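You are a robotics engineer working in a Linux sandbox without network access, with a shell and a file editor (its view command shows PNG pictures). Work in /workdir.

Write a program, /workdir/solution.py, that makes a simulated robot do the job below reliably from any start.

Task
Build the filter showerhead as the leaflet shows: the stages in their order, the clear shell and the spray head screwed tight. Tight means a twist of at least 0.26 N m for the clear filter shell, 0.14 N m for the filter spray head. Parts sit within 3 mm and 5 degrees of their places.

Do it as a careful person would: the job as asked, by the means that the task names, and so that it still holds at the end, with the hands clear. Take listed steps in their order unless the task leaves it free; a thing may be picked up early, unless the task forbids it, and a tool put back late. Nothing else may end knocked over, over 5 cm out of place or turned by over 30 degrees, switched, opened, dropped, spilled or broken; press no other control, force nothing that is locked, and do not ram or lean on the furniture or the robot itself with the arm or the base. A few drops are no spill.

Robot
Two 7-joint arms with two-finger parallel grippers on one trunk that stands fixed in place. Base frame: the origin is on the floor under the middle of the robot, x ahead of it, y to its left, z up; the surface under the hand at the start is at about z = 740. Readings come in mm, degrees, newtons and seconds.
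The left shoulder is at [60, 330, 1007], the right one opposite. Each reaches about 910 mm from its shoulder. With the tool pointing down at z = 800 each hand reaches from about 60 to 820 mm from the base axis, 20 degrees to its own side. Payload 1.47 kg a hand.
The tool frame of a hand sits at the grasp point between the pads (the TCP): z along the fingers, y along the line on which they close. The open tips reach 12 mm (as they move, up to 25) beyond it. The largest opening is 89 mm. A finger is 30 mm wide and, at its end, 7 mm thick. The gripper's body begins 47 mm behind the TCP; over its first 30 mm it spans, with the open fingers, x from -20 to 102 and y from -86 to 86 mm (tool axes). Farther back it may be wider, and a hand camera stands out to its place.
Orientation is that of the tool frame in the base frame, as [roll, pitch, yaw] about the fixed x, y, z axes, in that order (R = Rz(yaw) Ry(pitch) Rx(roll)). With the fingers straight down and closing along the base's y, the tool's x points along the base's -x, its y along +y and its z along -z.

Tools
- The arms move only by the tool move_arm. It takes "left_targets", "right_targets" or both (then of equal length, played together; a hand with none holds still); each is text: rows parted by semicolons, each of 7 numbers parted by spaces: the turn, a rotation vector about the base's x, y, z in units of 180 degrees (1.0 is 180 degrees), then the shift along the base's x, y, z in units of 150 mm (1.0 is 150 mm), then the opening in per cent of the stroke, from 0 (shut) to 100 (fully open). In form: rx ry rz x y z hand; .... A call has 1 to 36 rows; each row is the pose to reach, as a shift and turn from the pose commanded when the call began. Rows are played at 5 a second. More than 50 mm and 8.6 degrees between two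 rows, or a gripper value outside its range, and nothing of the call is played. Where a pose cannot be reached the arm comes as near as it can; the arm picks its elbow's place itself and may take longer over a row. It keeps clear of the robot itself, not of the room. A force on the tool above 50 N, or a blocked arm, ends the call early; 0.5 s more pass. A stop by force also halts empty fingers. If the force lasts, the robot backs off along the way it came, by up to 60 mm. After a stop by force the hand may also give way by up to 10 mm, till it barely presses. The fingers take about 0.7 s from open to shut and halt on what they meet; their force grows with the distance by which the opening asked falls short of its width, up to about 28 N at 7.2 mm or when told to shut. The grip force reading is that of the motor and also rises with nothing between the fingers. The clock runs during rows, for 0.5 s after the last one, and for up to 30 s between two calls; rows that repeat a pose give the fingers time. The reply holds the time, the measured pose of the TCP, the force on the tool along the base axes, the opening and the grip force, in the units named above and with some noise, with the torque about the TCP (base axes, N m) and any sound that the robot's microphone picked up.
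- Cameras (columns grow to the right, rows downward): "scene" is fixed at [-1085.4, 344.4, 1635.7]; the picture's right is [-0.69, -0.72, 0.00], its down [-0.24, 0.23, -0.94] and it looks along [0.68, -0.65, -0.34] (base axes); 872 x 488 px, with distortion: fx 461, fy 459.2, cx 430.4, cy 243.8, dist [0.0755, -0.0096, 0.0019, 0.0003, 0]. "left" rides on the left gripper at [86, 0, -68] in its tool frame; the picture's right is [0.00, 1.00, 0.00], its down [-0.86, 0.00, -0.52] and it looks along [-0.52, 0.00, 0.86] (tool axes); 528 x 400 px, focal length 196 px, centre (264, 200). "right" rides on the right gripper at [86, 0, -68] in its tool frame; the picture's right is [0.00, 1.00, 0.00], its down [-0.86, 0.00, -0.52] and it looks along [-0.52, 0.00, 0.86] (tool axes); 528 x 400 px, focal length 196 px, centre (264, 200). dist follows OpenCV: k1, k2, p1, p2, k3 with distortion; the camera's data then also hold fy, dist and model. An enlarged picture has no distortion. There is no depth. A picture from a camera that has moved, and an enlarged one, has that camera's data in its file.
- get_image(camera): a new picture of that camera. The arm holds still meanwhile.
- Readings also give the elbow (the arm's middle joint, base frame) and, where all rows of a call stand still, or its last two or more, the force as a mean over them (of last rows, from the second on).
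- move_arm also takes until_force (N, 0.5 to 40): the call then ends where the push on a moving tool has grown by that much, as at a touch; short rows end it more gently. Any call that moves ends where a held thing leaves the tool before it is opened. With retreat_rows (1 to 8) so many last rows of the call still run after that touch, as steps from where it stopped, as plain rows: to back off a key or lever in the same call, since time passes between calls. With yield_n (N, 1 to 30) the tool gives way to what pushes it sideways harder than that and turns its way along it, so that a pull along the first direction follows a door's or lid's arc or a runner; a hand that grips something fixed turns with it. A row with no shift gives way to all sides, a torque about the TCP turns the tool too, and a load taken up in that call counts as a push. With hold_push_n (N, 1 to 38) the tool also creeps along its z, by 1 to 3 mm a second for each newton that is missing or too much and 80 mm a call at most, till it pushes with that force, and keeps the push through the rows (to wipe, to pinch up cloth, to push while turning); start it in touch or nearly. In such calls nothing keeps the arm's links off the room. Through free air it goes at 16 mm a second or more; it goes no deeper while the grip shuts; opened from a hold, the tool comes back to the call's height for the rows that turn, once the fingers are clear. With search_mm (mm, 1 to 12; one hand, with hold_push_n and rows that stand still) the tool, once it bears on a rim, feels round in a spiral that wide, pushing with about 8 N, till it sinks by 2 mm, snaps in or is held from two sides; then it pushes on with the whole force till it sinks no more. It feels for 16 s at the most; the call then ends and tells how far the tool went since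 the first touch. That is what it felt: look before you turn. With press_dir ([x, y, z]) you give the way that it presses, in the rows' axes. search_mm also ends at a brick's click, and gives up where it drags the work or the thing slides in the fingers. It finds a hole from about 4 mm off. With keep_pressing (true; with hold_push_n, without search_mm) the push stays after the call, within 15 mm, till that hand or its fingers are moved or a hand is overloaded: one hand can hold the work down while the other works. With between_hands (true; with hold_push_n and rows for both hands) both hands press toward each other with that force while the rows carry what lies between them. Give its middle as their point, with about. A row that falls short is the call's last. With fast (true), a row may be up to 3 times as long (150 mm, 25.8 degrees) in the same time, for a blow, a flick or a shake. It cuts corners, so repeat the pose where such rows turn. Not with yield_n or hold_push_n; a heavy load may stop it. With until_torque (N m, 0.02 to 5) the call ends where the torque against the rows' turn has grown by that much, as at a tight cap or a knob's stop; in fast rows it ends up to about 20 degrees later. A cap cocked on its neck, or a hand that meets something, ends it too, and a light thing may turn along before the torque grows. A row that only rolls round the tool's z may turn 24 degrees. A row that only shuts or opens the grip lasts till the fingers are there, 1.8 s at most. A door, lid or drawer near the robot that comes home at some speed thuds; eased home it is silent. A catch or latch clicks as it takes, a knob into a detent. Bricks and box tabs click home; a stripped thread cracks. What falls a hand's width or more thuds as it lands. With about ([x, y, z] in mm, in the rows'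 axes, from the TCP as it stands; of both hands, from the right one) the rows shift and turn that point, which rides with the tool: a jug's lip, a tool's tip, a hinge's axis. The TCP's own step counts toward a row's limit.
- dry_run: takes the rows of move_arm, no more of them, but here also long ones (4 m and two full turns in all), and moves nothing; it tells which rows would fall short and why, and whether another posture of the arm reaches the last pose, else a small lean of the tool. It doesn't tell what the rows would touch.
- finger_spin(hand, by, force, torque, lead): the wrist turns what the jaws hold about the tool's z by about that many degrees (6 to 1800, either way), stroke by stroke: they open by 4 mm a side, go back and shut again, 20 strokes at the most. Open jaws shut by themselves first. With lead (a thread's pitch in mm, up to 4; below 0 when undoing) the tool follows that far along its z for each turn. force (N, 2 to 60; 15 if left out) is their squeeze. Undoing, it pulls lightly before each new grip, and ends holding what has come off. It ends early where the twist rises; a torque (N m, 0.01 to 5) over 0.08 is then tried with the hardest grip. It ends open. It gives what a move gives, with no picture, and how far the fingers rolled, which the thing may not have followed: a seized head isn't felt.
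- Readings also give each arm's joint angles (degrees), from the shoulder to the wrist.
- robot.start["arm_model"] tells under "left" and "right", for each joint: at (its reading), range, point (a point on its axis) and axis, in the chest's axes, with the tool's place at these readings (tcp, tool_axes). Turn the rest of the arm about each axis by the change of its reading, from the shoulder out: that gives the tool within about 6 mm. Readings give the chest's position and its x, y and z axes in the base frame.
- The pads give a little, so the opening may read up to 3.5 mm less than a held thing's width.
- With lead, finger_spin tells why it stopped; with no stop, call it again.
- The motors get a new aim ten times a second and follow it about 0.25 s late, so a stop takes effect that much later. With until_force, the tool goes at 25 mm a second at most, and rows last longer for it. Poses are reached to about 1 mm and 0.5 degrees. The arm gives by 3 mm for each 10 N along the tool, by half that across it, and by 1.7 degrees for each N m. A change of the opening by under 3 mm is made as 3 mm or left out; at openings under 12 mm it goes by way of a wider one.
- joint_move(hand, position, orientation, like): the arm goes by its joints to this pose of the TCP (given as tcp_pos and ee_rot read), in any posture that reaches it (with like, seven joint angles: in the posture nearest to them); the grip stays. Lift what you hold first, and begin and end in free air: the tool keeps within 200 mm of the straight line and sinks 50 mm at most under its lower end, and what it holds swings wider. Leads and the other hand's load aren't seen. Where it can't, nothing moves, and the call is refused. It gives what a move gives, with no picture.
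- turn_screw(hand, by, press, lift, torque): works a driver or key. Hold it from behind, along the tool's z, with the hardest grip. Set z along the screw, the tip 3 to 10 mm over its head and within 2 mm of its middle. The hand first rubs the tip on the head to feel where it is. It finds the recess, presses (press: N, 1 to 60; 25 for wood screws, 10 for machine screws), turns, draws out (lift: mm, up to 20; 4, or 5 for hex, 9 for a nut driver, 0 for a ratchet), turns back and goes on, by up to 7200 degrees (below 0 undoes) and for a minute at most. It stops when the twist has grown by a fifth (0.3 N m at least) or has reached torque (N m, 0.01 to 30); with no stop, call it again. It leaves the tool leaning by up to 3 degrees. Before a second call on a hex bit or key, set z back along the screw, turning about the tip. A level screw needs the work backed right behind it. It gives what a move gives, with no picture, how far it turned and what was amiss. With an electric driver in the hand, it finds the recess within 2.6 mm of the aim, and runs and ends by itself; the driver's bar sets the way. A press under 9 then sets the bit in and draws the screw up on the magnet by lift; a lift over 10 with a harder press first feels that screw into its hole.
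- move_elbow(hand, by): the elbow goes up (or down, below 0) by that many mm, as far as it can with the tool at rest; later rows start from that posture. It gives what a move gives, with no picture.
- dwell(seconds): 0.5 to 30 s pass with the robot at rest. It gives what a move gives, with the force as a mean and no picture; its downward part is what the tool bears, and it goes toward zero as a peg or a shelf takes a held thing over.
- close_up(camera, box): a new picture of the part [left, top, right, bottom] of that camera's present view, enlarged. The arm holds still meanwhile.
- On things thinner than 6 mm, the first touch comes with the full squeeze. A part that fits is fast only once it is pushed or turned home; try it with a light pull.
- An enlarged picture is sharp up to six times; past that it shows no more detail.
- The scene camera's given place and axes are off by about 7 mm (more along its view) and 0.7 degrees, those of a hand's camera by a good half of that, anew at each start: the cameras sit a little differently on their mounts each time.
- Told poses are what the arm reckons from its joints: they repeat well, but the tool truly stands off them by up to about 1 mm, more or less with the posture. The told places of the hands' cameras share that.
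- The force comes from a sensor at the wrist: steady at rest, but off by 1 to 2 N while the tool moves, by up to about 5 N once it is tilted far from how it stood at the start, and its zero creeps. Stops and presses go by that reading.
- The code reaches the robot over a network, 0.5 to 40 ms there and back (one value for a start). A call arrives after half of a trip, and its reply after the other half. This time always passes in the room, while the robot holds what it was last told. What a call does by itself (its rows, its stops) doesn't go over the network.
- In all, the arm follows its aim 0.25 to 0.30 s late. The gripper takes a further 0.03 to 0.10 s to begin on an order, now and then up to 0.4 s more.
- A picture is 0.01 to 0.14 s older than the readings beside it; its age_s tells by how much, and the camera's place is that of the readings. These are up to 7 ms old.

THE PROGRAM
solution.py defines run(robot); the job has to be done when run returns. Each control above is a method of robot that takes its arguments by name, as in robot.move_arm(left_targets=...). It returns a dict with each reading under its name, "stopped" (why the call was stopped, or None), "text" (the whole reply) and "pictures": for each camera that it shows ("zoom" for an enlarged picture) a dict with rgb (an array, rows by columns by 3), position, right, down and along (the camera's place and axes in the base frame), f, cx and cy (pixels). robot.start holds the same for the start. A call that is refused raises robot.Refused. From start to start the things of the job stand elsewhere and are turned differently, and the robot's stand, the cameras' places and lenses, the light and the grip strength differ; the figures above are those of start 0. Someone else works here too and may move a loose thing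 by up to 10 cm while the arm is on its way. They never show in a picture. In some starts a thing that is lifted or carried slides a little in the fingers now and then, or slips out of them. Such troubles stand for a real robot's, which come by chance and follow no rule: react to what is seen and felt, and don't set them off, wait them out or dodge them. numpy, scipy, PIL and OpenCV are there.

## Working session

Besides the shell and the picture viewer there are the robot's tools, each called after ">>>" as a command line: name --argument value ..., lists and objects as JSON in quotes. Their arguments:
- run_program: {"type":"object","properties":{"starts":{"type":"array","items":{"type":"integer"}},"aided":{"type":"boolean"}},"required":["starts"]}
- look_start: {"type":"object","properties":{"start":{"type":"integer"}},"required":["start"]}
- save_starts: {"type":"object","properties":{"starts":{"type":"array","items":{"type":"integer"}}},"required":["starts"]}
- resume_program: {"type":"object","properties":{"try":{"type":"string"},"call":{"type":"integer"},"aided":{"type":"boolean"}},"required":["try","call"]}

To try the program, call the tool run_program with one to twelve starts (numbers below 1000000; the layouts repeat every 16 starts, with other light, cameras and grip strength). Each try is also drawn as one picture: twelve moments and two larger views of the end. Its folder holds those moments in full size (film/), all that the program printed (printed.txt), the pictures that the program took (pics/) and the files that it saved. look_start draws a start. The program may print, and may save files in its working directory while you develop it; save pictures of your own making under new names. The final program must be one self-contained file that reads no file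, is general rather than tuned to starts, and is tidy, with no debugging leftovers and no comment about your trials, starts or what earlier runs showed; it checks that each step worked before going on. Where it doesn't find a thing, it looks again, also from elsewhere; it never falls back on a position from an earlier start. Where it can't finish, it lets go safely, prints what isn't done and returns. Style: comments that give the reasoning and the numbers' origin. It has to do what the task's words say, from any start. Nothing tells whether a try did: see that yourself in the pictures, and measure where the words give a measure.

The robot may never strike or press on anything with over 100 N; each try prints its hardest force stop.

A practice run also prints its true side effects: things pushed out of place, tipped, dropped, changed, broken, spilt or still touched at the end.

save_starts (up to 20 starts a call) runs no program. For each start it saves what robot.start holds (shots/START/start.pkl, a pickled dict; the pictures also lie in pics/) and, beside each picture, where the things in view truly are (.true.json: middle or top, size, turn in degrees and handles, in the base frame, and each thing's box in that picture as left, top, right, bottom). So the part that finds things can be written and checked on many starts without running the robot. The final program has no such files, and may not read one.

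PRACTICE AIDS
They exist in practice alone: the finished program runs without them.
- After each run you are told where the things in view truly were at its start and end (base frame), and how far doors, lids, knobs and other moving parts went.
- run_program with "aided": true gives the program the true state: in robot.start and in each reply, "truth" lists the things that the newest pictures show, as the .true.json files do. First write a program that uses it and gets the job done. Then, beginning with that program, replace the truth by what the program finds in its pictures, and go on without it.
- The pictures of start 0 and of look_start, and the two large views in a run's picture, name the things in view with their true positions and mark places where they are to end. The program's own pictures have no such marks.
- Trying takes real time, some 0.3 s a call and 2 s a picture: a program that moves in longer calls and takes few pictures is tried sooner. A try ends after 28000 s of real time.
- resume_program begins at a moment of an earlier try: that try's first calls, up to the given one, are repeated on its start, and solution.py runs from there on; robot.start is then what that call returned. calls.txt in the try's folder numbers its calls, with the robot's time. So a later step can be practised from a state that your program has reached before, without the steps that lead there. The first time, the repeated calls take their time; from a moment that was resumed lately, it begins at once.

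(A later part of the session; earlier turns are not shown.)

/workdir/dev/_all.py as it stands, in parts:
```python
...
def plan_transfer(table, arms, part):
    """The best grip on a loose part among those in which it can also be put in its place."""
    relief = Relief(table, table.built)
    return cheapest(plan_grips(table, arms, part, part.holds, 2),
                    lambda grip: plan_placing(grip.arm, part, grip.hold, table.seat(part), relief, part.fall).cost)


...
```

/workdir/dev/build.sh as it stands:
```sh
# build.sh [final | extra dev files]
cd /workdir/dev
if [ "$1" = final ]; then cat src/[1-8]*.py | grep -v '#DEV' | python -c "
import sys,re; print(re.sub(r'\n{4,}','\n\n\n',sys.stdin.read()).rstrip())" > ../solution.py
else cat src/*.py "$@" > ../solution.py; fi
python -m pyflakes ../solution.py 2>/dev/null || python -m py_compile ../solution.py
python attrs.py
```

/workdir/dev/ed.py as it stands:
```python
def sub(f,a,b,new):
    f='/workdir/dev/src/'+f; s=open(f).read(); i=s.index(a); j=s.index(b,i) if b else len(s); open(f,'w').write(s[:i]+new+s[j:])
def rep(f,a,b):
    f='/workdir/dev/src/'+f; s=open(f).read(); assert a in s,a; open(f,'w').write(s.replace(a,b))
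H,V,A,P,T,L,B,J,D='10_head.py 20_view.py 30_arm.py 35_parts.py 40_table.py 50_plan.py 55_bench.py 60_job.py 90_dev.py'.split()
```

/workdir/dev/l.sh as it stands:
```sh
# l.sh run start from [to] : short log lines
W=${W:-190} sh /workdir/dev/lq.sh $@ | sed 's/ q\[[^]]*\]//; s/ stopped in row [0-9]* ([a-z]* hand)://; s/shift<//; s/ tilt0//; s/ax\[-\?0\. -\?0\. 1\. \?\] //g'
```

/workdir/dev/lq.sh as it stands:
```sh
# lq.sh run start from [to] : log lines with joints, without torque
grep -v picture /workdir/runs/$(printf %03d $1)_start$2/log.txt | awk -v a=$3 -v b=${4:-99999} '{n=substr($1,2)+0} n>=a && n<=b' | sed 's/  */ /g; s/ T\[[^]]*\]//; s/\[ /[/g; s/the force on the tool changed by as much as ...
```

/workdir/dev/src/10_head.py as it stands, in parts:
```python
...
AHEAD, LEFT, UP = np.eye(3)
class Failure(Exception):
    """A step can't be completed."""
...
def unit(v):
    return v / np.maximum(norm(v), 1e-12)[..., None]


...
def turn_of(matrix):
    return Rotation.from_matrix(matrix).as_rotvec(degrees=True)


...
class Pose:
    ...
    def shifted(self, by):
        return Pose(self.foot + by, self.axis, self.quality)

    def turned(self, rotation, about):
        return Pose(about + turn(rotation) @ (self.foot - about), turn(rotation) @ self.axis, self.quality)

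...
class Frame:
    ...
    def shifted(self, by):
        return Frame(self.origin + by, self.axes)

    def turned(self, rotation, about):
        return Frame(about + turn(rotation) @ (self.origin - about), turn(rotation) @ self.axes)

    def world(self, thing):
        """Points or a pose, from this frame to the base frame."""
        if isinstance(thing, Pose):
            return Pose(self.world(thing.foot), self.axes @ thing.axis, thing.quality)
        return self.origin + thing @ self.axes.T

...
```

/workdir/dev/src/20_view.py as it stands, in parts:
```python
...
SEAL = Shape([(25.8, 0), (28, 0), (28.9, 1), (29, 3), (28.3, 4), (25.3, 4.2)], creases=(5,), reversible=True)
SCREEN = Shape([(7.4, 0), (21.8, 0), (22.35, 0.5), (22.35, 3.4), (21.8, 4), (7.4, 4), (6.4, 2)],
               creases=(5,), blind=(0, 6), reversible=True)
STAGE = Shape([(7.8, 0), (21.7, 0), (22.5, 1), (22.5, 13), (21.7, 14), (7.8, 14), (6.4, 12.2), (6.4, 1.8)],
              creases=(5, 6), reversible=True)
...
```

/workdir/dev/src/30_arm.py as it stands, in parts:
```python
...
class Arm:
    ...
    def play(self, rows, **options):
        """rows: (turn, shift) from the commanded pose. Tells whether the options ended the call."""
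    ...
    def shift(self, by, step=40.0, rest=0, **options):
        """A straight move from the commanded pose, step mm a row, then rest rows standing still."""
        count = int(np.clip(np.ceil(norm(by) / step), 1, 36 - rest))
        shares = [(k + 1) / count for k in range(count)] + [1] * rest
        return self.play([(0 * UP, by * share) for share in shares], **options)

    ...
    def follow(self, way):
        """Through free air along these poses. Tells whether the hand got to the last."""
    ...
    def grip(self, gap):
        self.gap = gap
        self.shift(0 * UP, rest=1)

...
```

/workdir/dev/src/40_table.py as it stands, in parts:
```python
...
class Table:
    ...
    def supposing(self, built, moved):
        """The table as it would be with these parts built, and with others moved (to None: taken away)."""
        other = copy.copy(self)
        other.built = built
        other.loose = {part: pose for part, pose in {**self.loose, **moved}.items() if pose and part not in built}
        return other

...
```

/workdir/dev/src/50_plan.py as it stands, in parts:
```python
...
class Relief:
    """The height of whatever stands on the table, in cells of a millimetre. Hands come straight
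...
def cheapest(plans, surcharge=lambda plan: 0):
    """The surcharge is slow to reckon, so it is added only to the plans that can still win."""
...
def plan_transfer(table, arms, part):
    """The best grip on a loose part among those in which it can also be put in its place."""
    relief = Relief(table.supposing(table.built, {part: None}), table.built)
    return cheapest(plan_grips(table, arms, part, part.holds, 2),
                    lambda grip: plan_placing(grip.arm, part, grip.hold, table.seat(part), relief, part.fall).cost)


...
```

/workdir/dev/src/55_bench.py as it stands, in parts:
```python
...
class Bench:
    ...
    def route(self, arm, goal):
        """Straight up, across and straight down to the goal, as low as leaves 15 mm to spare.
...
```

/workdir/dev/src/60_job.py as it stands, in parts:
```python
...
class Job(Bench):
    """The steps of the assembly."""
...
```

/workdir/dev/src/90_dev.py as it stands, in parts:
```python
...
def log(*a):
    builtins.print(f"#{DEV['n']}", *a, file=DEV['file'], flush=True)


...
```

```bash
cd /workdir/dev; cat > k.sh <<'E'
# k.sh run start from [to] : key lines
W=${W:-170} sh /workdir/dev/l.sh $@ | grep -E "${G:-ROUND|PLAN|PLACING|MOVE|INSPECT|THERE|HOLD|LOWERED|STACK|PRESS|SCREWED|PRINT|CRASH|CHAOS}" | sed 's/ | .*//; s/ yaw.*//'
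E
sh k.sh 65 92 0; grep -A12 CRASH ../runs/065_start92/log.txt | tail -8
```

```text
#124 STACK base [0.56 1.29 9.96] [612. -66.2 757.9] ax[-0.01 -0.02 1. ] q0.20 ERR[-0.5 31.5 4.9] true tilt 34
#127 STACK base [1.12 0.28 13.26] [612.6 -67.2 761.2] ax[-0.01 0.01 1. ] q0.36 ERR[-0.1 32.5 8.2] true tilt 34
#130 STACK base [-1.76 0.48 -0.89] [609.7 -67. 747.1] ax[0.01 -0.01 1. ] q0.23 ERR[-1.5 31.3 -5.9] true tilt 34
#161 ROUND base [609.8 -66. 763.3] ax[0.04 -0.55 0.83] q0.78 ERR[0.6 -0.4 0.2] true tilt 34
#161 MOVE base [498.5 -154.4 747.9] q0.00
#161 PLAN base right 43 hold [0. 0. 90.] ax[0. 0. -1.] q0.00 winding 85 gap 30
#164 INSPECT base [609.8 -66. 763.3] ax[0.04 -0.55 0.83] q0.78 -> [609.6 -65.9 763.6] ax[0.05 -0.55 0.84] q0.84 ERR[0.4 -0.3 0.6] true tilt 34
#167 THERE [-0.14 -0.18 -0.19] [609.5 -66.1 763.4] ax[0.04 -0.55 0.84] q0.84 ERR[0.3 -0.4 0.4] true tilt 34
#182 PLAN base right 17 hold [0. 0. 90.] ax[0. 0. -1.] q0.00 winding 90 gap 30
#184 INSPECT base [499.4 -153.6 748.1] q0.81 -> [499.4 -153.5 748.4] q0.87 ERR[0.3 0.5 0.4] true tilt 0
#190 THERE [-0.11 -0.4 -0.3 ] [499.3 -153.9 748.1] q0.88 ERR[0.2 0.3 0.1] true tilt 0
#192 PLACING base 10 winding 87 fall 0.0
#196 HOLD base [609.6 -66.8 783.5] ax[0.01 -0. 1. ] q0.88 -> [610.4 -66.7 783.8] q0.89 ERR[0.5 0.2 0.8] true tilt 0
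#203 LOWERED base short 0.6 ERR[0.5 0.4 0.5] true tilt 1
#207 STACK base [-0.64 0.2 1.41] [609.8 -67.2 749.4] ax[-0. 0.01 1. ] q0.82 ERR[-0.3 1.3 1.4] true tilt 0
#207 PRINT The base is in its place.
```

```bash
cd /workdir/dev; cat > /tmp/e.py <<'E'
from ed import *
rep(L,'''    relief = Relief(table, table.built)
    return cheapest(plan_grips''','''    relief = Relief(table.supposing(table.built, {part: None}), table.built)
    return cheapest(plan_grips''')
E
PYTHONPATH=. python /tmp/e.py; cat > x7.py <<'E'
_done = {}
def _mode(job):
    arm = job.arm; part = arm.part
    if part not in _done:
        rng = np.random.default_rng(int(abs(arm.mount_error).sum() * 1e6) + len(_done))
        p = {STAGE: .2, SEAL: .35, SCREEN: .35}.get(part.shape, .6)
        _done[part] = [rng.choice(['carry', 'over', 'over']) if rng.random() < p else None, rng]
    return _done[part]
def _drop(job, m):
    arm, rng = job.arm, m[1]; part = arm.part; log('CHAOS', part.name, m[0]); m[0] = None
    x, y, z = arm.hand.axes.T; s = rng.choice([-1, 1]); foot = arm.hand.world(arm.hold).foot
    goal = arm.hand.turned(y * s * rng.uniform(0, 20), foot).shifted(unit(x * [1, 1, 0] + 1e-6) * rng.choice([-1, 1]) * rng.uniform(0, 10))
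    arm.play([(turn_of(h.axes @ arm.hand.axes.T), h.origin - arm.hand.origin) for h in arm.way(arm.hand, goal, 5)], until_force=4)
    arm.grip(part.width + 10)
    raise Failure('chaos')
_ch = Job.check_hold
def _check(self):
    v = _ch(self); m = _mode(self)
    if m[0] == 'over':
        self.arm.shift(-UP * m[1].uniform(0, 10)); _drop(self, m)
    return v
Job.check_hold = _check
_ls = Job.locate_stack
def _locate(self, over):
    m = _mode(self)
    if m[0] == 'carry':
        way = self.route(self.arm, over)
        self.arm.follow(way[:max(1, int(len(way) * m[1].uniform(.1, .9)))]); _drop(self, m)
    _ls(self, over)
Job.locate_stack = _locate
def print(*a):
    log('PRINT', *a)
    if 'Stopped' in a[0] or 'built' in a[0]: builtins.print(a[0][:70])
E
sh build.sh x7.py
```

```text
unknown attrs: ['choice', 'default_rng', 'uniform']
unused: [] []
```

>>> run_program --starts '[96,97,98,99,100,101,102,103,105,106,107,109]' --aided true

```text
start 96: the program ran to its end; ended at 796 s after 441 calls; force stops 0; side effects: none; picture: runs/066_start96/film.png
truly, at the start (base frame, mm): shower filter base middle [439.0, -185.0, 809.0], turned -15.0 degrees; filter housing seal middle [448.0, 34.0, 757.0], turned -89.0 degrees; steel filter screen middle [447.0, 125.0, 758.0], turned -89.0 degrees; cotton filter stage middle [646.0, -382.0, 747.0], turned 108.0 degrees; copper filter stage middle [664.0, 129.0, 755.0], turned 54.0 degrees; carbon filter stage middle [522.0, -178.0, 755.0], turned -167.0 degrees; mineral filter stage middle [576.0, 146.0, 755.0], turned -135.0 degrees; steel filter screen middle [453.0, -305.0, 758.0], turned -89.0 degrees; flow restrictor middle [386.0, -38.0, 757.0], turned -21.0 degrees; clear filter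 shell middle [607.0, -228.0, 776.0], turned -129.0 degrees; filter spray head middle [654.0, -1.0, 780.0], turned -99.0 degrees; brown work board middle [535.0, -89.0, 752.0], turned -89.0 degrees
truly, at the end (base frame, mm): shower filter base middle [561.0, -89.0, 809.0], turned -30.0 degrees; filter housing seal middle [561.0, -89.0, 780.0], turned -104.0 degrees; steel filter screen middle [447.0, 125.0, 758.0], turned -89.0 degrees; cotton filter stage middle [561.0, -88.0, 803.0], turned 113.0 degrees; copper filter stage middle [657.0, -64.0, 755.0], turned -72.0 degrees; carbon filter stage middle [523.0, -178.0, 755.0], turned -167.0 degrees; mineral filter stage middle [576.0, 147.0, 755.0], turned -135.0 degrees; steel filter screen middle [561.0, -88.0, 794.0], turned -89.0 degrees; flow restrictor middle [387.0, -38.0, 757.0], turned -21.0 degrees; clear filter shell middle [619.0, -237.0, 776.0], turned -43.0 degrees; filter spray head middle [655.0, -1.0, 780.0], turned -98.0 degrees
truly, parts that move: heated towel rail switch slides from 0 (shut) to 13 (open) mm: 0 at the start, 0 to 0 on the way, 0 at the end
Stopped: the copper stage can't be put in its place. Not in place: cop
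441 calls 128 pictures 1213 s, cpu 99

start 97: the program ran to its end; ended at 1131 s after 653 calls; force stops 0; side effects: none; picture: runs/066_start97/film.png
truly, at the start (base frame, mm): shower filter base middle [290.0, -61.0, 809.0], turned -109.0 degrees; filter housing seal middle [359.0, 134.0, 757.0], turned -90.0 degrees; steel filter screen middle [359.0, 225.0, 758.0], turned -90.0 degrees; cotton filter stage middle [530.0, -254.0, 755.0], turned -17.0 degrees; copper filter stage middle [560.0, 23.0, 755.0], turned 51.0 degrees; carbon filter stage middle [434.0, -77.0, 755.0], turned 95.0 degrees; mineral filter stage middle [415.0, 302.0, 747.0], turned -29.0 degrees; steel filter screen middle [359.0, -205.0, 758.0], turned -90.0 degrees; flow restrictor middle [298.0, 3.0, 757.0], turned -118.0 degrees; clear filter shell middle [523.0, -97.0, 776.0], turned -48.0 degrees; filter spray head middle [518.0, 167.0, 780.0], turned 16.0 degrees; brown work board middle [444.0, 10.0, 752.0], turned -90.0 degrees; shower filter leaflet middle [754.0, 7.0, 873.0], turned -97.0 degrees
truly, at the end (base frame, mm): shower filter base middle [469.0, 10.0, 809.0], turned -153.0 degrees; filter housing seal middle [470.0, 10.0, 780.0], turned -107.0 degrees; steel filter screen middle [469.0, 10.0, 794.0], turned -96.0 degrees; cotton filter stage middle [469.0, 10.0, 803.0], turned -25.0 degrees; copper filter stage middle [469.0, 10.0, 817.0], turned 90.0 degrees; carbon filter stage middle [469.0, 10.0, 831.0], turned 164.0 degrees; mineral filter stage middle [469.0, 10.0, 845.0], turned -34.0 degrees; steel filter screen middle [469.0, 10.0, 854.0], turned -97.0 degrees; flow restrictor middle [469.0, 10.0, 895.0], turned -125.0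 degrees; clear filter shell middle [469.0, 10.0, 837.0], turned 37.0 degrees; filter spray head middle [469.0, 10.0, 916.0], turned 6.0 degrees
The showerhead is built.
653 calls 168 pictures 2118 s, cpu 127

start 98: the program ran to its end; ended at 751 s after 431 calls; force stops 0; side effects: none; picture: runs/066_start98/film.png
truly, at the start (base frame, mm): shower filter base middle [480.0, -146.0, 809.0], turned -80.0 degrees; filter housing seal middle [443.0, -18.0, 757.0], turned -92.0 degrees; steel filter screen middle [446.0, 73.0, 758.0], turned -92.0 degrees; cotton filter stage middle [674.0, -412.0, 754.0], turned -47.0 degrees; copper filter stage middle [605.0, 23.0, 755.0], turned -136.0 degrees; carbon filter stage middle [538.0, -240.0, 755.0], turned 88.0 degrees; mineral filter stage middle [514.0, 152.0, 747.0], turned 65.0 degrees; steel filter screen middle [434.0, -357.0, 758.0], turned -92.0 degrees; flow restrictor middle [476.0, -214.0, 757.0], turned -156.0 degrees; clear filter shell middle [648.0, -291.0, 775.0], turned 177.0 degrees; filter spray head middle [639.0, -203.0, 780.0], turned 4.0 degrees; brown work board middle [525.0, -145.0, 752.0], turned -92.0 degrees
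truly, at the end (base frame, mm): shower filter base middle [551.0, -145.0, 809.0], turned -92.0 degrees; filter housing seal middle [551.0, -145.0, 780.0], turned -104.0 degrees; steel filter screen middle [551.0, -145.0, 794.0], turned -105.0 degrees; cotton filter stage middle [550.0, -145.0, 803.0], turned -82.0 degrees; copper filter stage middle [604.0, -233.0, 755.0], turned -10.0 degrees; carbon filter stage middle [538.0, -240.0, 755.0], turned 87.0 degrees; mineral filter stage middle [514.0, 152.0, 747.0], turned 65.0 degrees; steel filter screen middle [435.0, -357.0, 758.0], turned -92.0 degrees; flow restrictor middle [476.0, -214.0, 757.0], turned -156.0 degrees; clear filter shell middle [587.0, -343.0, 776.0], turned -28.0 degrees; filter spray head middle [639.0, -203.0, 780.0], turned 4.0 degrees
truly, parts that move: heated towel rail switch slides from 0 (shut) to 13 (open) mm: 0 at the start, 0 to 0 on the way, 0 at the end
Stopped: the copper stage can't be put in its place. Not in place: cop
431 calls 117 pictures 1134 s, cpu 77

start 99: the program ran to its end; ended at 573 s after 358 calls; force stops 0; side effects: none; picture: runs/066_start99/film.png
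truly, at the start (base frame, mm): shower filter base middle [364.0, -72.0, 809.0], turned 13.0 degrees; filter housing seal middle [405.0, 140.0, 757.0], turned -91.0 degrees; steel filter screen middle [406.0, 230.0, 758.0], turned -90.0 degrees; cotton filter stage middle [623.0, -263.0, 752.0], turned -19.0 degrees; copper filter stage middle [633.0, -40.0, 755.0], turned 92.0 degrees; carbon filter stage middle [491.0, -67.0, 755.0], turned 36.0 degrees; mineral filter stage middle [516.0, 103.0, 755.0], turned -43.0 degrees; steel filter screen middle [402.0, -200.0, 758.0], turned -90.0 degrees; flow restrictor middle [337.0, 40.0, 757.0], turned -106.0 degrees; clear filter shell middle [624.0, -130.0, 776.0], turned 90.0 degrees; filter spray head middle [656.0, 297.0, 772.0], turned 175.0 degrees; brown work board middle [489.0, 14.0, 752.0], turned -90.0 degrees
truly, at the end (base frame, mm): shower filter base middle [511.0, 12.0, 810.0], turned 30.0 degrees; filter housing seal middle [512.0, 7.0, 790.0], turned -47.0 degrees; steel filter screen middle [406.0, 230.0, 758.0], turned -90.0 degrees; cotton filter stage middle [623.0, -263.0, 752.0], turned -20.0 degrees; copper filter stage middle [633.0, -40.0, 755.0], turned 92.0 degrees; carbon filter stage middle [491.0, -67.0, 755.0], turned 36.0 degrees; mineral filter stage middle [516.0, 103.0, 755.0], turned -43.0 degrees; steel filter screen middle [402.0, -200.0, 758.0], turned -90.0 degrees; flow restrictor middle [337.0, 40.0, 757.0], turned -106.0 degrees; clear filter shell middle [609.0, -130.0, 776.0], turned 175.0 degrees; filter spray head middle [656.0, 297.0, 772.0], turned 175.0 degrees
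truly, parts that move: heated towel rail switch slides from 0 (shut) to 13 (open) mm: 0 at the start, 0 to 0 on the way, 0 at the end
Stopped: the seal can't be put in its place. Not in place: seal, lower
358 calls 167 pictures 910 s, cpu 115

start 100: the program ran to its end; ended at 1411 s after 730 calls; force stops 0; side effects: none; picture: runs/066_start100/film.png
truly, at the start (base frame, mm): shower filter base middle [446.0, -39.0, 809.0], turned 58.0 degrees; filter housing seal middle [498.0, 59.0, 757.0], turned -89.0 degrees; steel filter screen middle [496.0, 150.0, 758.0], turned -89.0 degrees; cotton filter stage middle [695.0, -384.0, 747.0], turned 97.0 degrees; copper filter stage middle [728.0, -4.0, 755.0], turned -76.0 degrees; carbon filter stage middle [528.0, -51.0, 755.0], turned -95.0 degrees; mineral filter stage middle [571.0, 68.0, 755.0], turned -169.0 degrees; steel filter screen middle [504.0, -280.0, 758.0], turned -89.0 degrees; flow restrictor middle [431.0, -201.0, 757.0], turned -105.0 degrees; clear filter shell middle [654.0, -200.0, 776.0], turned -179.0 degrees; filter spray head middle [672.0, -84.0, 780.0], turned 10.0 degrees; brown work board middle [585.0, -64.0, 752.0], turned -89.0 degrees
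truly, at the end (base frame, mm): shower filter base middle [610.0, -63.0, 809.0], turned -32.0 degrees; filter housing seal middle [611.0, -63.0, 780.0], turned -107.0 degrees; steel filter screen middle [611.0, -63.0, 794.0], turned -31.0 degrees; cotton filter stage middle [611.0, -63.0, 803.0], turned 167.0 degrees; copper filter stage middle [611.0, -63.0, 817.0], turned -44.0 degrees; carbon filter stage middle [610.0, -63.0, 831.0], turned -113.0 degrees; mineral filter stage middle [610.0, -63.0, 845.0], turned -171.0 degrees; steel filter screen middle [610.0, -63.0, 854.0], turned -91.0 degrees; flow restrictor middle [435.0, -243.0, 755.0], turned 27.0 degrees; clear filter shell middle [610.0, -63.0, 837.0], turned 79.0 degrees; filter spray head middle [610.0, -63.0, 916.0], turned -36.0 degrees
truly, parts that move: heated towel rail switch slides from 0 (shut) to 13 (open) mm: 0 at the start, 0 to 0 on the way, 0 at the end
The showerhead is built.
730 calls 168 pictures 2650 s, cpu 286

start 101: the program ran to its end; ended at 1353 s after 755 calls; force stops 0; side effects: none; picture: runs/066_start101/film.png
truly, at the start (base frame, mm): shower filter base middle [323.0, -137.0, 809.0], turned 119.0 degrees; filter housing seal middle [359.0, 34.0, 757.0], turned -90.0 degrees; steel filter screen middle [359.0, 125.0, 758.0], turned -90.0 degrees; cotton filter stage middle [438.0, -396.0, 747.0], turned -150.0 degrees; copper filter stage middle [529.0, 199.0, 747.0], turned 80.0 degrees; carbon filter stage middle [426.0, -170.0, 755.0], turned 9.0 degrees; mineral filter stage middle [430.0, 155.0, 755.0], turned 25.0 degrees; steel filter screen middle [359.0, -305.0, 758.0], turned -90.0 degrees; flow restrictor middle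 [377.0, -28.0, 757.0], turned -120.0 degrees; clear filter shell middle [554.0, -167.0, 776.0], turned 110.0 degrees; filter spray head middle [529.0, 108.0, 780.0], turned -128.0 degrees; brown work board middle [444.0, -90.0, 752.0], turned -90.0 degrees; shower filter leaflet middle [732.0, -96.0, 873.0], turned -92.0 degrees
truly, at the end (base frame, mm): shower filter base middle [469.0, -90.0, 809.0], turned 87.0 degrees; filter housing seal middle [470.0, -90.0, 780.0], turned 8.0 degrees; steel filter screen middle [469.0, -89.0, 854.0], turned -100.0 degrees; cotton filter stage middle [470.0, -90.0, 803.0], turned -157.0 degrees; copper filter stage middle [469.0, -90.0, 817.0], turned -140.0 degrees; carbon filter stage middle [469.0, -90.0, 831.0], turned 82.0 degrees; mineral filter stage middle [469.0, -90.0, 845.0], turned 82.0 degrees; flow restrictor middle [386.0, -68.0, 755.0], turned 5.0 degrees; clear filter shell middle [469.0, -90.0, 837.0], turned -82.0 degrees; filter spray head middle [469.0, -90.0, 916.0], turned 6.0 degrees
The showerhead is built.
755 calls 212 pictures 2557 s, cpu 165

start 102: the program ran to its end; ended at 948 s after 556 calls; force stops 0; side effects: none; picture: runs/066_start102/film.png
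truly, at the start (base frame, mm): shower filter base middle [340.0, 6.0, 809.0], turned -81.0 degrees; filter housing seal middle [359.0, 85.0, 757.0], turned -90.0 degrees; steel filter screen middle [359.0, 175.0, 758.0], turned -90.0 degrees; cotton filter stage middle [578.0, -199.0, 755.0], turned -50.0 degrees; copper filter stage middle [507.0, 267.0, 747.0], turned 11.0 degrees; carbon filter stage middle [386.0, -134.0, 755.0], turned 153.0 degrees; mineral filter stage middle [477.0, 158.0, 755.0], turned 78.0 degrees; steel filter screen middle [359.0, -255.0, 758.0], turned -90.0 degrees; flow restrictor middle [438.0, -137.0, 757.0], turned -26.0 degrees; clear filter shell middle [566.0, -114.0, 776.0], turned -123.0 degrees; filter spray head middle [586.0, 222.0, 780.0], turned -98.0 degrees; brown work board middle [444.0, -40.0, 752.0], turned -90.0 degrees; shower filter leaflet middle [749.0, -10.0, 873.0], turned -93.0 degrees
truly, at the end (base frame, mm): shower filter base middle [469.0, -40.0, 809.0], turned -33.0 degrees; filter housing seal middle [470.0, -41.0, 780.0], turned 150.0 degrees; steel filter screen middle [469.0, -40.0, 854.0], turned -94.0 degrees; cotton filter stage middle [470.0, -40.0, 803.0], turned -57.0 degrees; copper filter stage middle [470.0, -40.0, 817.0], turned 158.0 degrees; carbon filter stage middle [469.0, -40.0, 831.0], turned 90.0 degrees; mineral filter stage middle [469.0, -40.0, 845.0], turned 65.0 degrees; flow restrictor middle [469.0, -43.0, 897.0], turned 22.0 degrees; clear filter shell middle [469.0, -40.0, 837.0], turned 65.0 degrees; filter spray head middle [587.0, 222.0, 780.0], turned -98.0 degrees; brown work board middle [444.0, -40.0, 752.0], turned -90.0 degrees; shower filter leaflet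 middle [749.0, -10.0, 873.0], turned -93.0 degrees
truly, parts that move: heated towel rail switch slides from 0 (shut) to 13 (open) mm: 0 at the start, 0 to 0 on the way, 0 at the end
Stopped: the restrictor can't be put in its place. Not in place: restr
556 calls 155 pictures 1697 s, cpu 115

start 103: the program ran to its end; ended at 1027 s after 573 calls; force stops 0; side effects: none; picture: runs/066_start103/film.png
truly, at the start (base frame, mm): shower filter base middle [410.0, -99.0, 809.0], turned 176.0 degrees; filter housing seal middle [459.0, 84.0, 757.0], turned -90.0 degrees; steel filter screen middle [459.0, 175.0, 758.0], turned -90.0 degrees; cotton filter stage middle [584.0, -214.0, 755.0], turned 146.0 degrees; copper filter stage middle [644.0, 143.0, 755.0], turned 143.0 degrees; carbon filter stage middle [376.0, -21.0, 753.0], turned -38.0 degrees; mineral filter stage middle [565.0, 113.0, 755.0], turned -95.0 degrees; steel filter screen middle [459.0, -255.0, 758.0], turned -90.0 degrees; flow restrictor middle [376.0, -269.0, 749.0], turned 75.0 degrees; clear filter shell middle [667.0, -61.0, 776.0], turned -7.0 degrees; filter spray head middle [602.0, 286.0, 772.0], turned 7.0 degrees; brown work board middle [544.0, -40.0, 752.0], turned -90.0 degrees
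truly, at the end (base frame, mm): shower filter base middle [569.0, -40.0, 809.0], turned 147.0 degrees; filter housing seal middle [570.0, -40.0, 780.0], turned -91.0 degrees; steel filter screen middle [569.0, -40.0, 854.0], turned -94.0 degrees; cotton filter stage middle [569.0, -41.0, 803.0], turned 144.0 degrees; copper filter stage middle [569.0, -40.0, 817.0], turned 140.0 degrees; carbon filter stage middle [569.0, -40.0, 831.0], turned -134.0 degrees; mineral filter stage middle [569.0, -40.0, 845.0], turned -99.0 degrees; clear filter shell middle [569.0, -40.0, 837.0], turned -89.0 degrees; filter spray head middle [569.0, -40.0, 916.0], turned 6.0 degrees
truly, parts that move: heated towel rail switch slides from 0 (shut) to 13 (open) mm: 0 at the start, 0 to 0 on the way, 0 at the end
The showerhead is built.
573 calls 125 pictures 1975 s, cpu 94

start 105: the program ran to its end; ended at 1350 s after 750 calls; force stops 0; side effects: none; picture: runs/066_start105/film.png
truly, at the start (base frame, mm): shower filter base middle [392.0, 34.0, 809.0], turned 56.0 degrees; filter housing seal middle [436.0, 175.0, 757.0], turned -88.0 degrees; steel filter screen middle [433.0, 266.0, 758.0], turned -88.0 degrees; cotton filter stage middle [533.0, -188.0, 755.0], turned -29.0 degrees; copper filter stage middle [704.0, 344.0, 747.0], turned 119.0 degrees; carbon filter stage middle [479.0, -19.0, 755.0], turned -76.0 degrees; mineral filter stage middle [554.0, 353.0, 747.0], turned -99.0 degrees; steel filter screen middle [448.0, -164.0, 758.0], turned -88.0 degrees; flow restrictor middle [481.0, -68.0, 757.0], turned 71.0 degrees; clear filter shell middle [646.0, 4.0, 776.0], turned 120.0 degrees; filter spray head middle [654.0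, 175.0, 780.0], turned -21.0 degrees; brown work board middle [526.0, 53.0, 752.0], turned -88.0 degrees; shower filter leaflet middle [844.0, -38.0, 873.0], turned -96.0 degrees
truly, at the end (base frame, mm): shower filter base middle [551.0, 54.0, 809.0], turned 29.0 degrees; filter housing seal middle [552.0, 54.0, 780.0], turned -84.0 degrees; steel filter screen middle [551.0, 54.0, 854.0], turned -89.0 degrees; cotton filter stage middle [551.0, 54.0, 803.0], turned 54.0 degrees; copper filter stage middle [551.0, 54.0, 817.0], turned 115.0 degrees; carbon filter stage middle [551.0, 54.0, 831.0], turned -95.0 degrees; mineral filter stage middle [551.0, 54.0, 845.0], turned -102.0 degrees; steel filter screen middle [551.0, 55.0, 794.0], turned -92.0 degrees; flow restrictor middle [551.0, 54.0, 895.0], turned -131.0 degrees; clear filter shell middle [551.0, 54.0, 837.0], turned -94.0 degrees; filter spray head middle [551.0, 54.0, 916.0], turned -22.0 degrees
The showerhead is built.
750 calls 201 pictures 2490 s, cpu 204

start 106: the program ran to its end; ended at 158 s after 102 calls; force stops 0; side effects: none; picture: runs/066_start106/film.png
truly, at the start (base frame, mm): shower filter base middle [505.0, -43.0, 809.0], turned -83.0 degrees; filter housing seal middle [409.0, 185.0, 757.0], turned -90.0 degrees; steel filter screen middle [409.0, 275.0, 758.0], turned -90.0 degrees; cotton filter stage middle [485.0, -213.0, 753.0], turned 39.0 degrees; copper filter stage middle [624.0, 266.0, 755.0], turned -17.0 degrees; carbon filter stage middle [373.0, -79.0, 755.0], turned -25.0 degrees; mineral filter stage middle [499.0, 334.0, 753.0], turned 104.0 degrees; steel filter screen middle [409.0, -155.0, 758.0], turned -90.0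 degrees; flow restrictor middle [396.0, -23.0, 757.0], turned 153.0 degrees; clear filter shell middle [627.0, 44.0, 776.0], turned 65.0 degrees; filter spray head middle [642.0, 363.0, 772.0], turned -166.0 degrees; brown work board middle [494.0, 60.0, 752.0], turned -90.0 degrees
truly, at the end (base frame, mm): shower filter base middle [521.0, 69.0, 818.0], turned -90.0 degrees; filter housing seal middle [409.0, 185.0, 757.0], turned -90.0 degrees; steel filter screen middle [409.0, 275.0, 758.0], turned -90.0 degrees; cotton filter stage middle [485.0, -213.0, 753.0], turned 39.0 degrees; copper filter stage middle [624.0, 266.0, 755.0], turned -17.0 degrees; carbon filter stage middle [373.0, -79.0, 755.0], turned -25.0 degrees; mineral filter stage middle [499.0, 334.0, 753.0], turned 104.0 degrees; steel filter screen middle [409.0, -155.0, 758.0], turned -90.0 degrees; flow restrictor middle [396.0, -23.0, 757.0], turned 153.0 degrees; clear filter shell middle [625.0, 45.0, 776.0], turned 129.0 degrees; filter spray head middle [642.0, 363.0, 772.0], turned -166.0 degrees; brown work board middle [494.0, 60.0, 752.0], turned -90.0 degrees; shower filter leaflet middle [822.0, 73.0, 873.0], turned -91.0 degrees; purple work board middle [574.0, 50.0, 536.0], turned -90.0 degrees
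Stopped: the base can't be put in its place. Not in place: base, seal,
102 calls 46 pictures 309 s, cpu 33

start 107: the program ran to its end; ended at 1221 s after 723 calls; force stops 0; side effects: sf flow on the floor; picture: runs/066_start107/film.png
truly, at the start (base frame, mm): shower filter base middle [294.0, -84.0, 809.0], turned -26.0 degrees; filter housing seal middle [359.0, 84.0, 757.0], turned -90.0 degrees; steel filter screen middle [359.0, 175.0, 758.0], turned -90.0 degrees; cotton filter stage middle [512.0, -214.0, 755.0], turned 38.0 degrees; copper filter stage middle [503.0, 284.0, 747.0], turned -125.0 degrees; carbon filter stage middle [287.0, 75.0, 755.0], turned 104.0 degrees; mineral filter stage middle [475.0, 104.0, 755.0], turned 76.0 degrees; steel filter screen middle [359.0, -255.0, 758.0], turned -90.0 degrees; flow restrictor middle [325.0, -24.0, 757.0], turned -178.0 degrees; clear filter shell middle [546.0, -24.0, 776.0], turned 90.0 degrees; filter spray head middle [573.0, 65.0, 780.0], turned -178.0 degrees; brown work board middle [444.0, -40.0, 752.0], turned -90.0 degrees; shower filter leaflet middle [751.0, 8.0, 873.0], turned -91.0 degrees
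truly, at the end (base frame, mm): shower filter base middle [469.0, -40.0, 809.0], turned -33.0 degrees; filter housing seal middle [470.0, -39.0, 780.0], turned -15.0 degrees; steel filter screen middle [469.0, -40.0, 794.0], turned -94.0 degrees; cotton filter stage middle [469.0, -40.0, 803.0], turned 34.0 degrees; copper filter stage middle [469.0, -40.0, 817.0], turned -128.0 degrees; carbon filter stage middle [469.0, -40.0, 831.0], turned 102.0 degrees; mineral filter stage middle [469.0, -40.0, 845.0], turned 41.0 degrees; steel filter screen middle [469.0, -40.0, 854.0], turned -95.0 degrees; flow restrictor middle [-219.0, 322.0, 7.0], turned 68.0 degrees; clear filter shell middle [469.0, -40.0, 837.0], turned 93.0 degrees; filter spray head middle [573.0, 65.0, 780.0], turned -178.0 degrees
Stopped: the restrictor can't be put in its place. Not in place: restr
723 calls 240 pictures 2062 s, cpu 199

start 109: the program ran to its end; ended at 1414 s after 753 calls; force stops 0; side effects: sf carbon on the floor; picture: runs/066_start109/film.png
truly, at the start (base frame, mm): shower filter base middle [305.0, 77.0, 809.0], turned -93.0 degrees; filter housing seal middle [309.0, 184.0, 757.0], turned -90.0 degrees; steel filter screen middle [309.0, 275.0, 758.0], turned -90.0 degrees; cotton filter stage middle [508.0, -177.0, 755.0], turned -176.0 degrees; copper filter stage middle [526.0, 310.0, 755.0], turned -126.0 degrees; carbon filter stage middle [231.0, 6.0, 754.0], turned -16.0 degrees; mineral filter stage middle [389.0, 290.0, 755.0], turned 119.0 degrees; steel filter screen middle [309.0, -155.0, 758.0], turned -90.0 degrees; flow restrictor middle [227.0, -86.0, 749.0], turned -176.0 degrees; clear filter shell middle [448.0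, -43.0, 776.0], turned 165.0 degrees; filter spray head middle [465.0, 153.0, 780.0], turned -178.0 degrees; brown work board middle [394.0, 60.0, 752.0], turned -90.0 degrees; shower filter leaflet middle [682.0, -2.0, 873.0], turned -92.0 degrees
truly, at the end (base frame, mm): shower filter base middle [419.0, 60.0, 809.0], turned -91.0 degrees; filter housing seal middle [420.0, 61.0, 780.0], turned -105.0 degrees; steel filter screen middle [309.0, 275.0, 758.0], turned -90.0 degrees; copper filter stage middle [420.0, 60.0, 817.0], turned -126.0 degrees; carbon filter stage middle [830.0, -332.0, 7.0], turned -121.0 degrees; mineral filter stage middle [389.0, 290.0, 755.0], turned 119.0 degrees; steel filter screen middle [419.0, 60.0, 794.0], turned 21.0 degrees; flow restrictor middle [227.0, -86.0, 749.0], turned -176.0 degrees; clear filter shell middle [412.0, -120.0, 776.0], turned 167.0 degrees; filter spray head middle [465.0, 153.0, 780.0], turned -178.0 degrees
Stopped: the carbon stage can't be put in its place. Not in place: car
753 calls 291 pictures 2092 s, cpu 266
```

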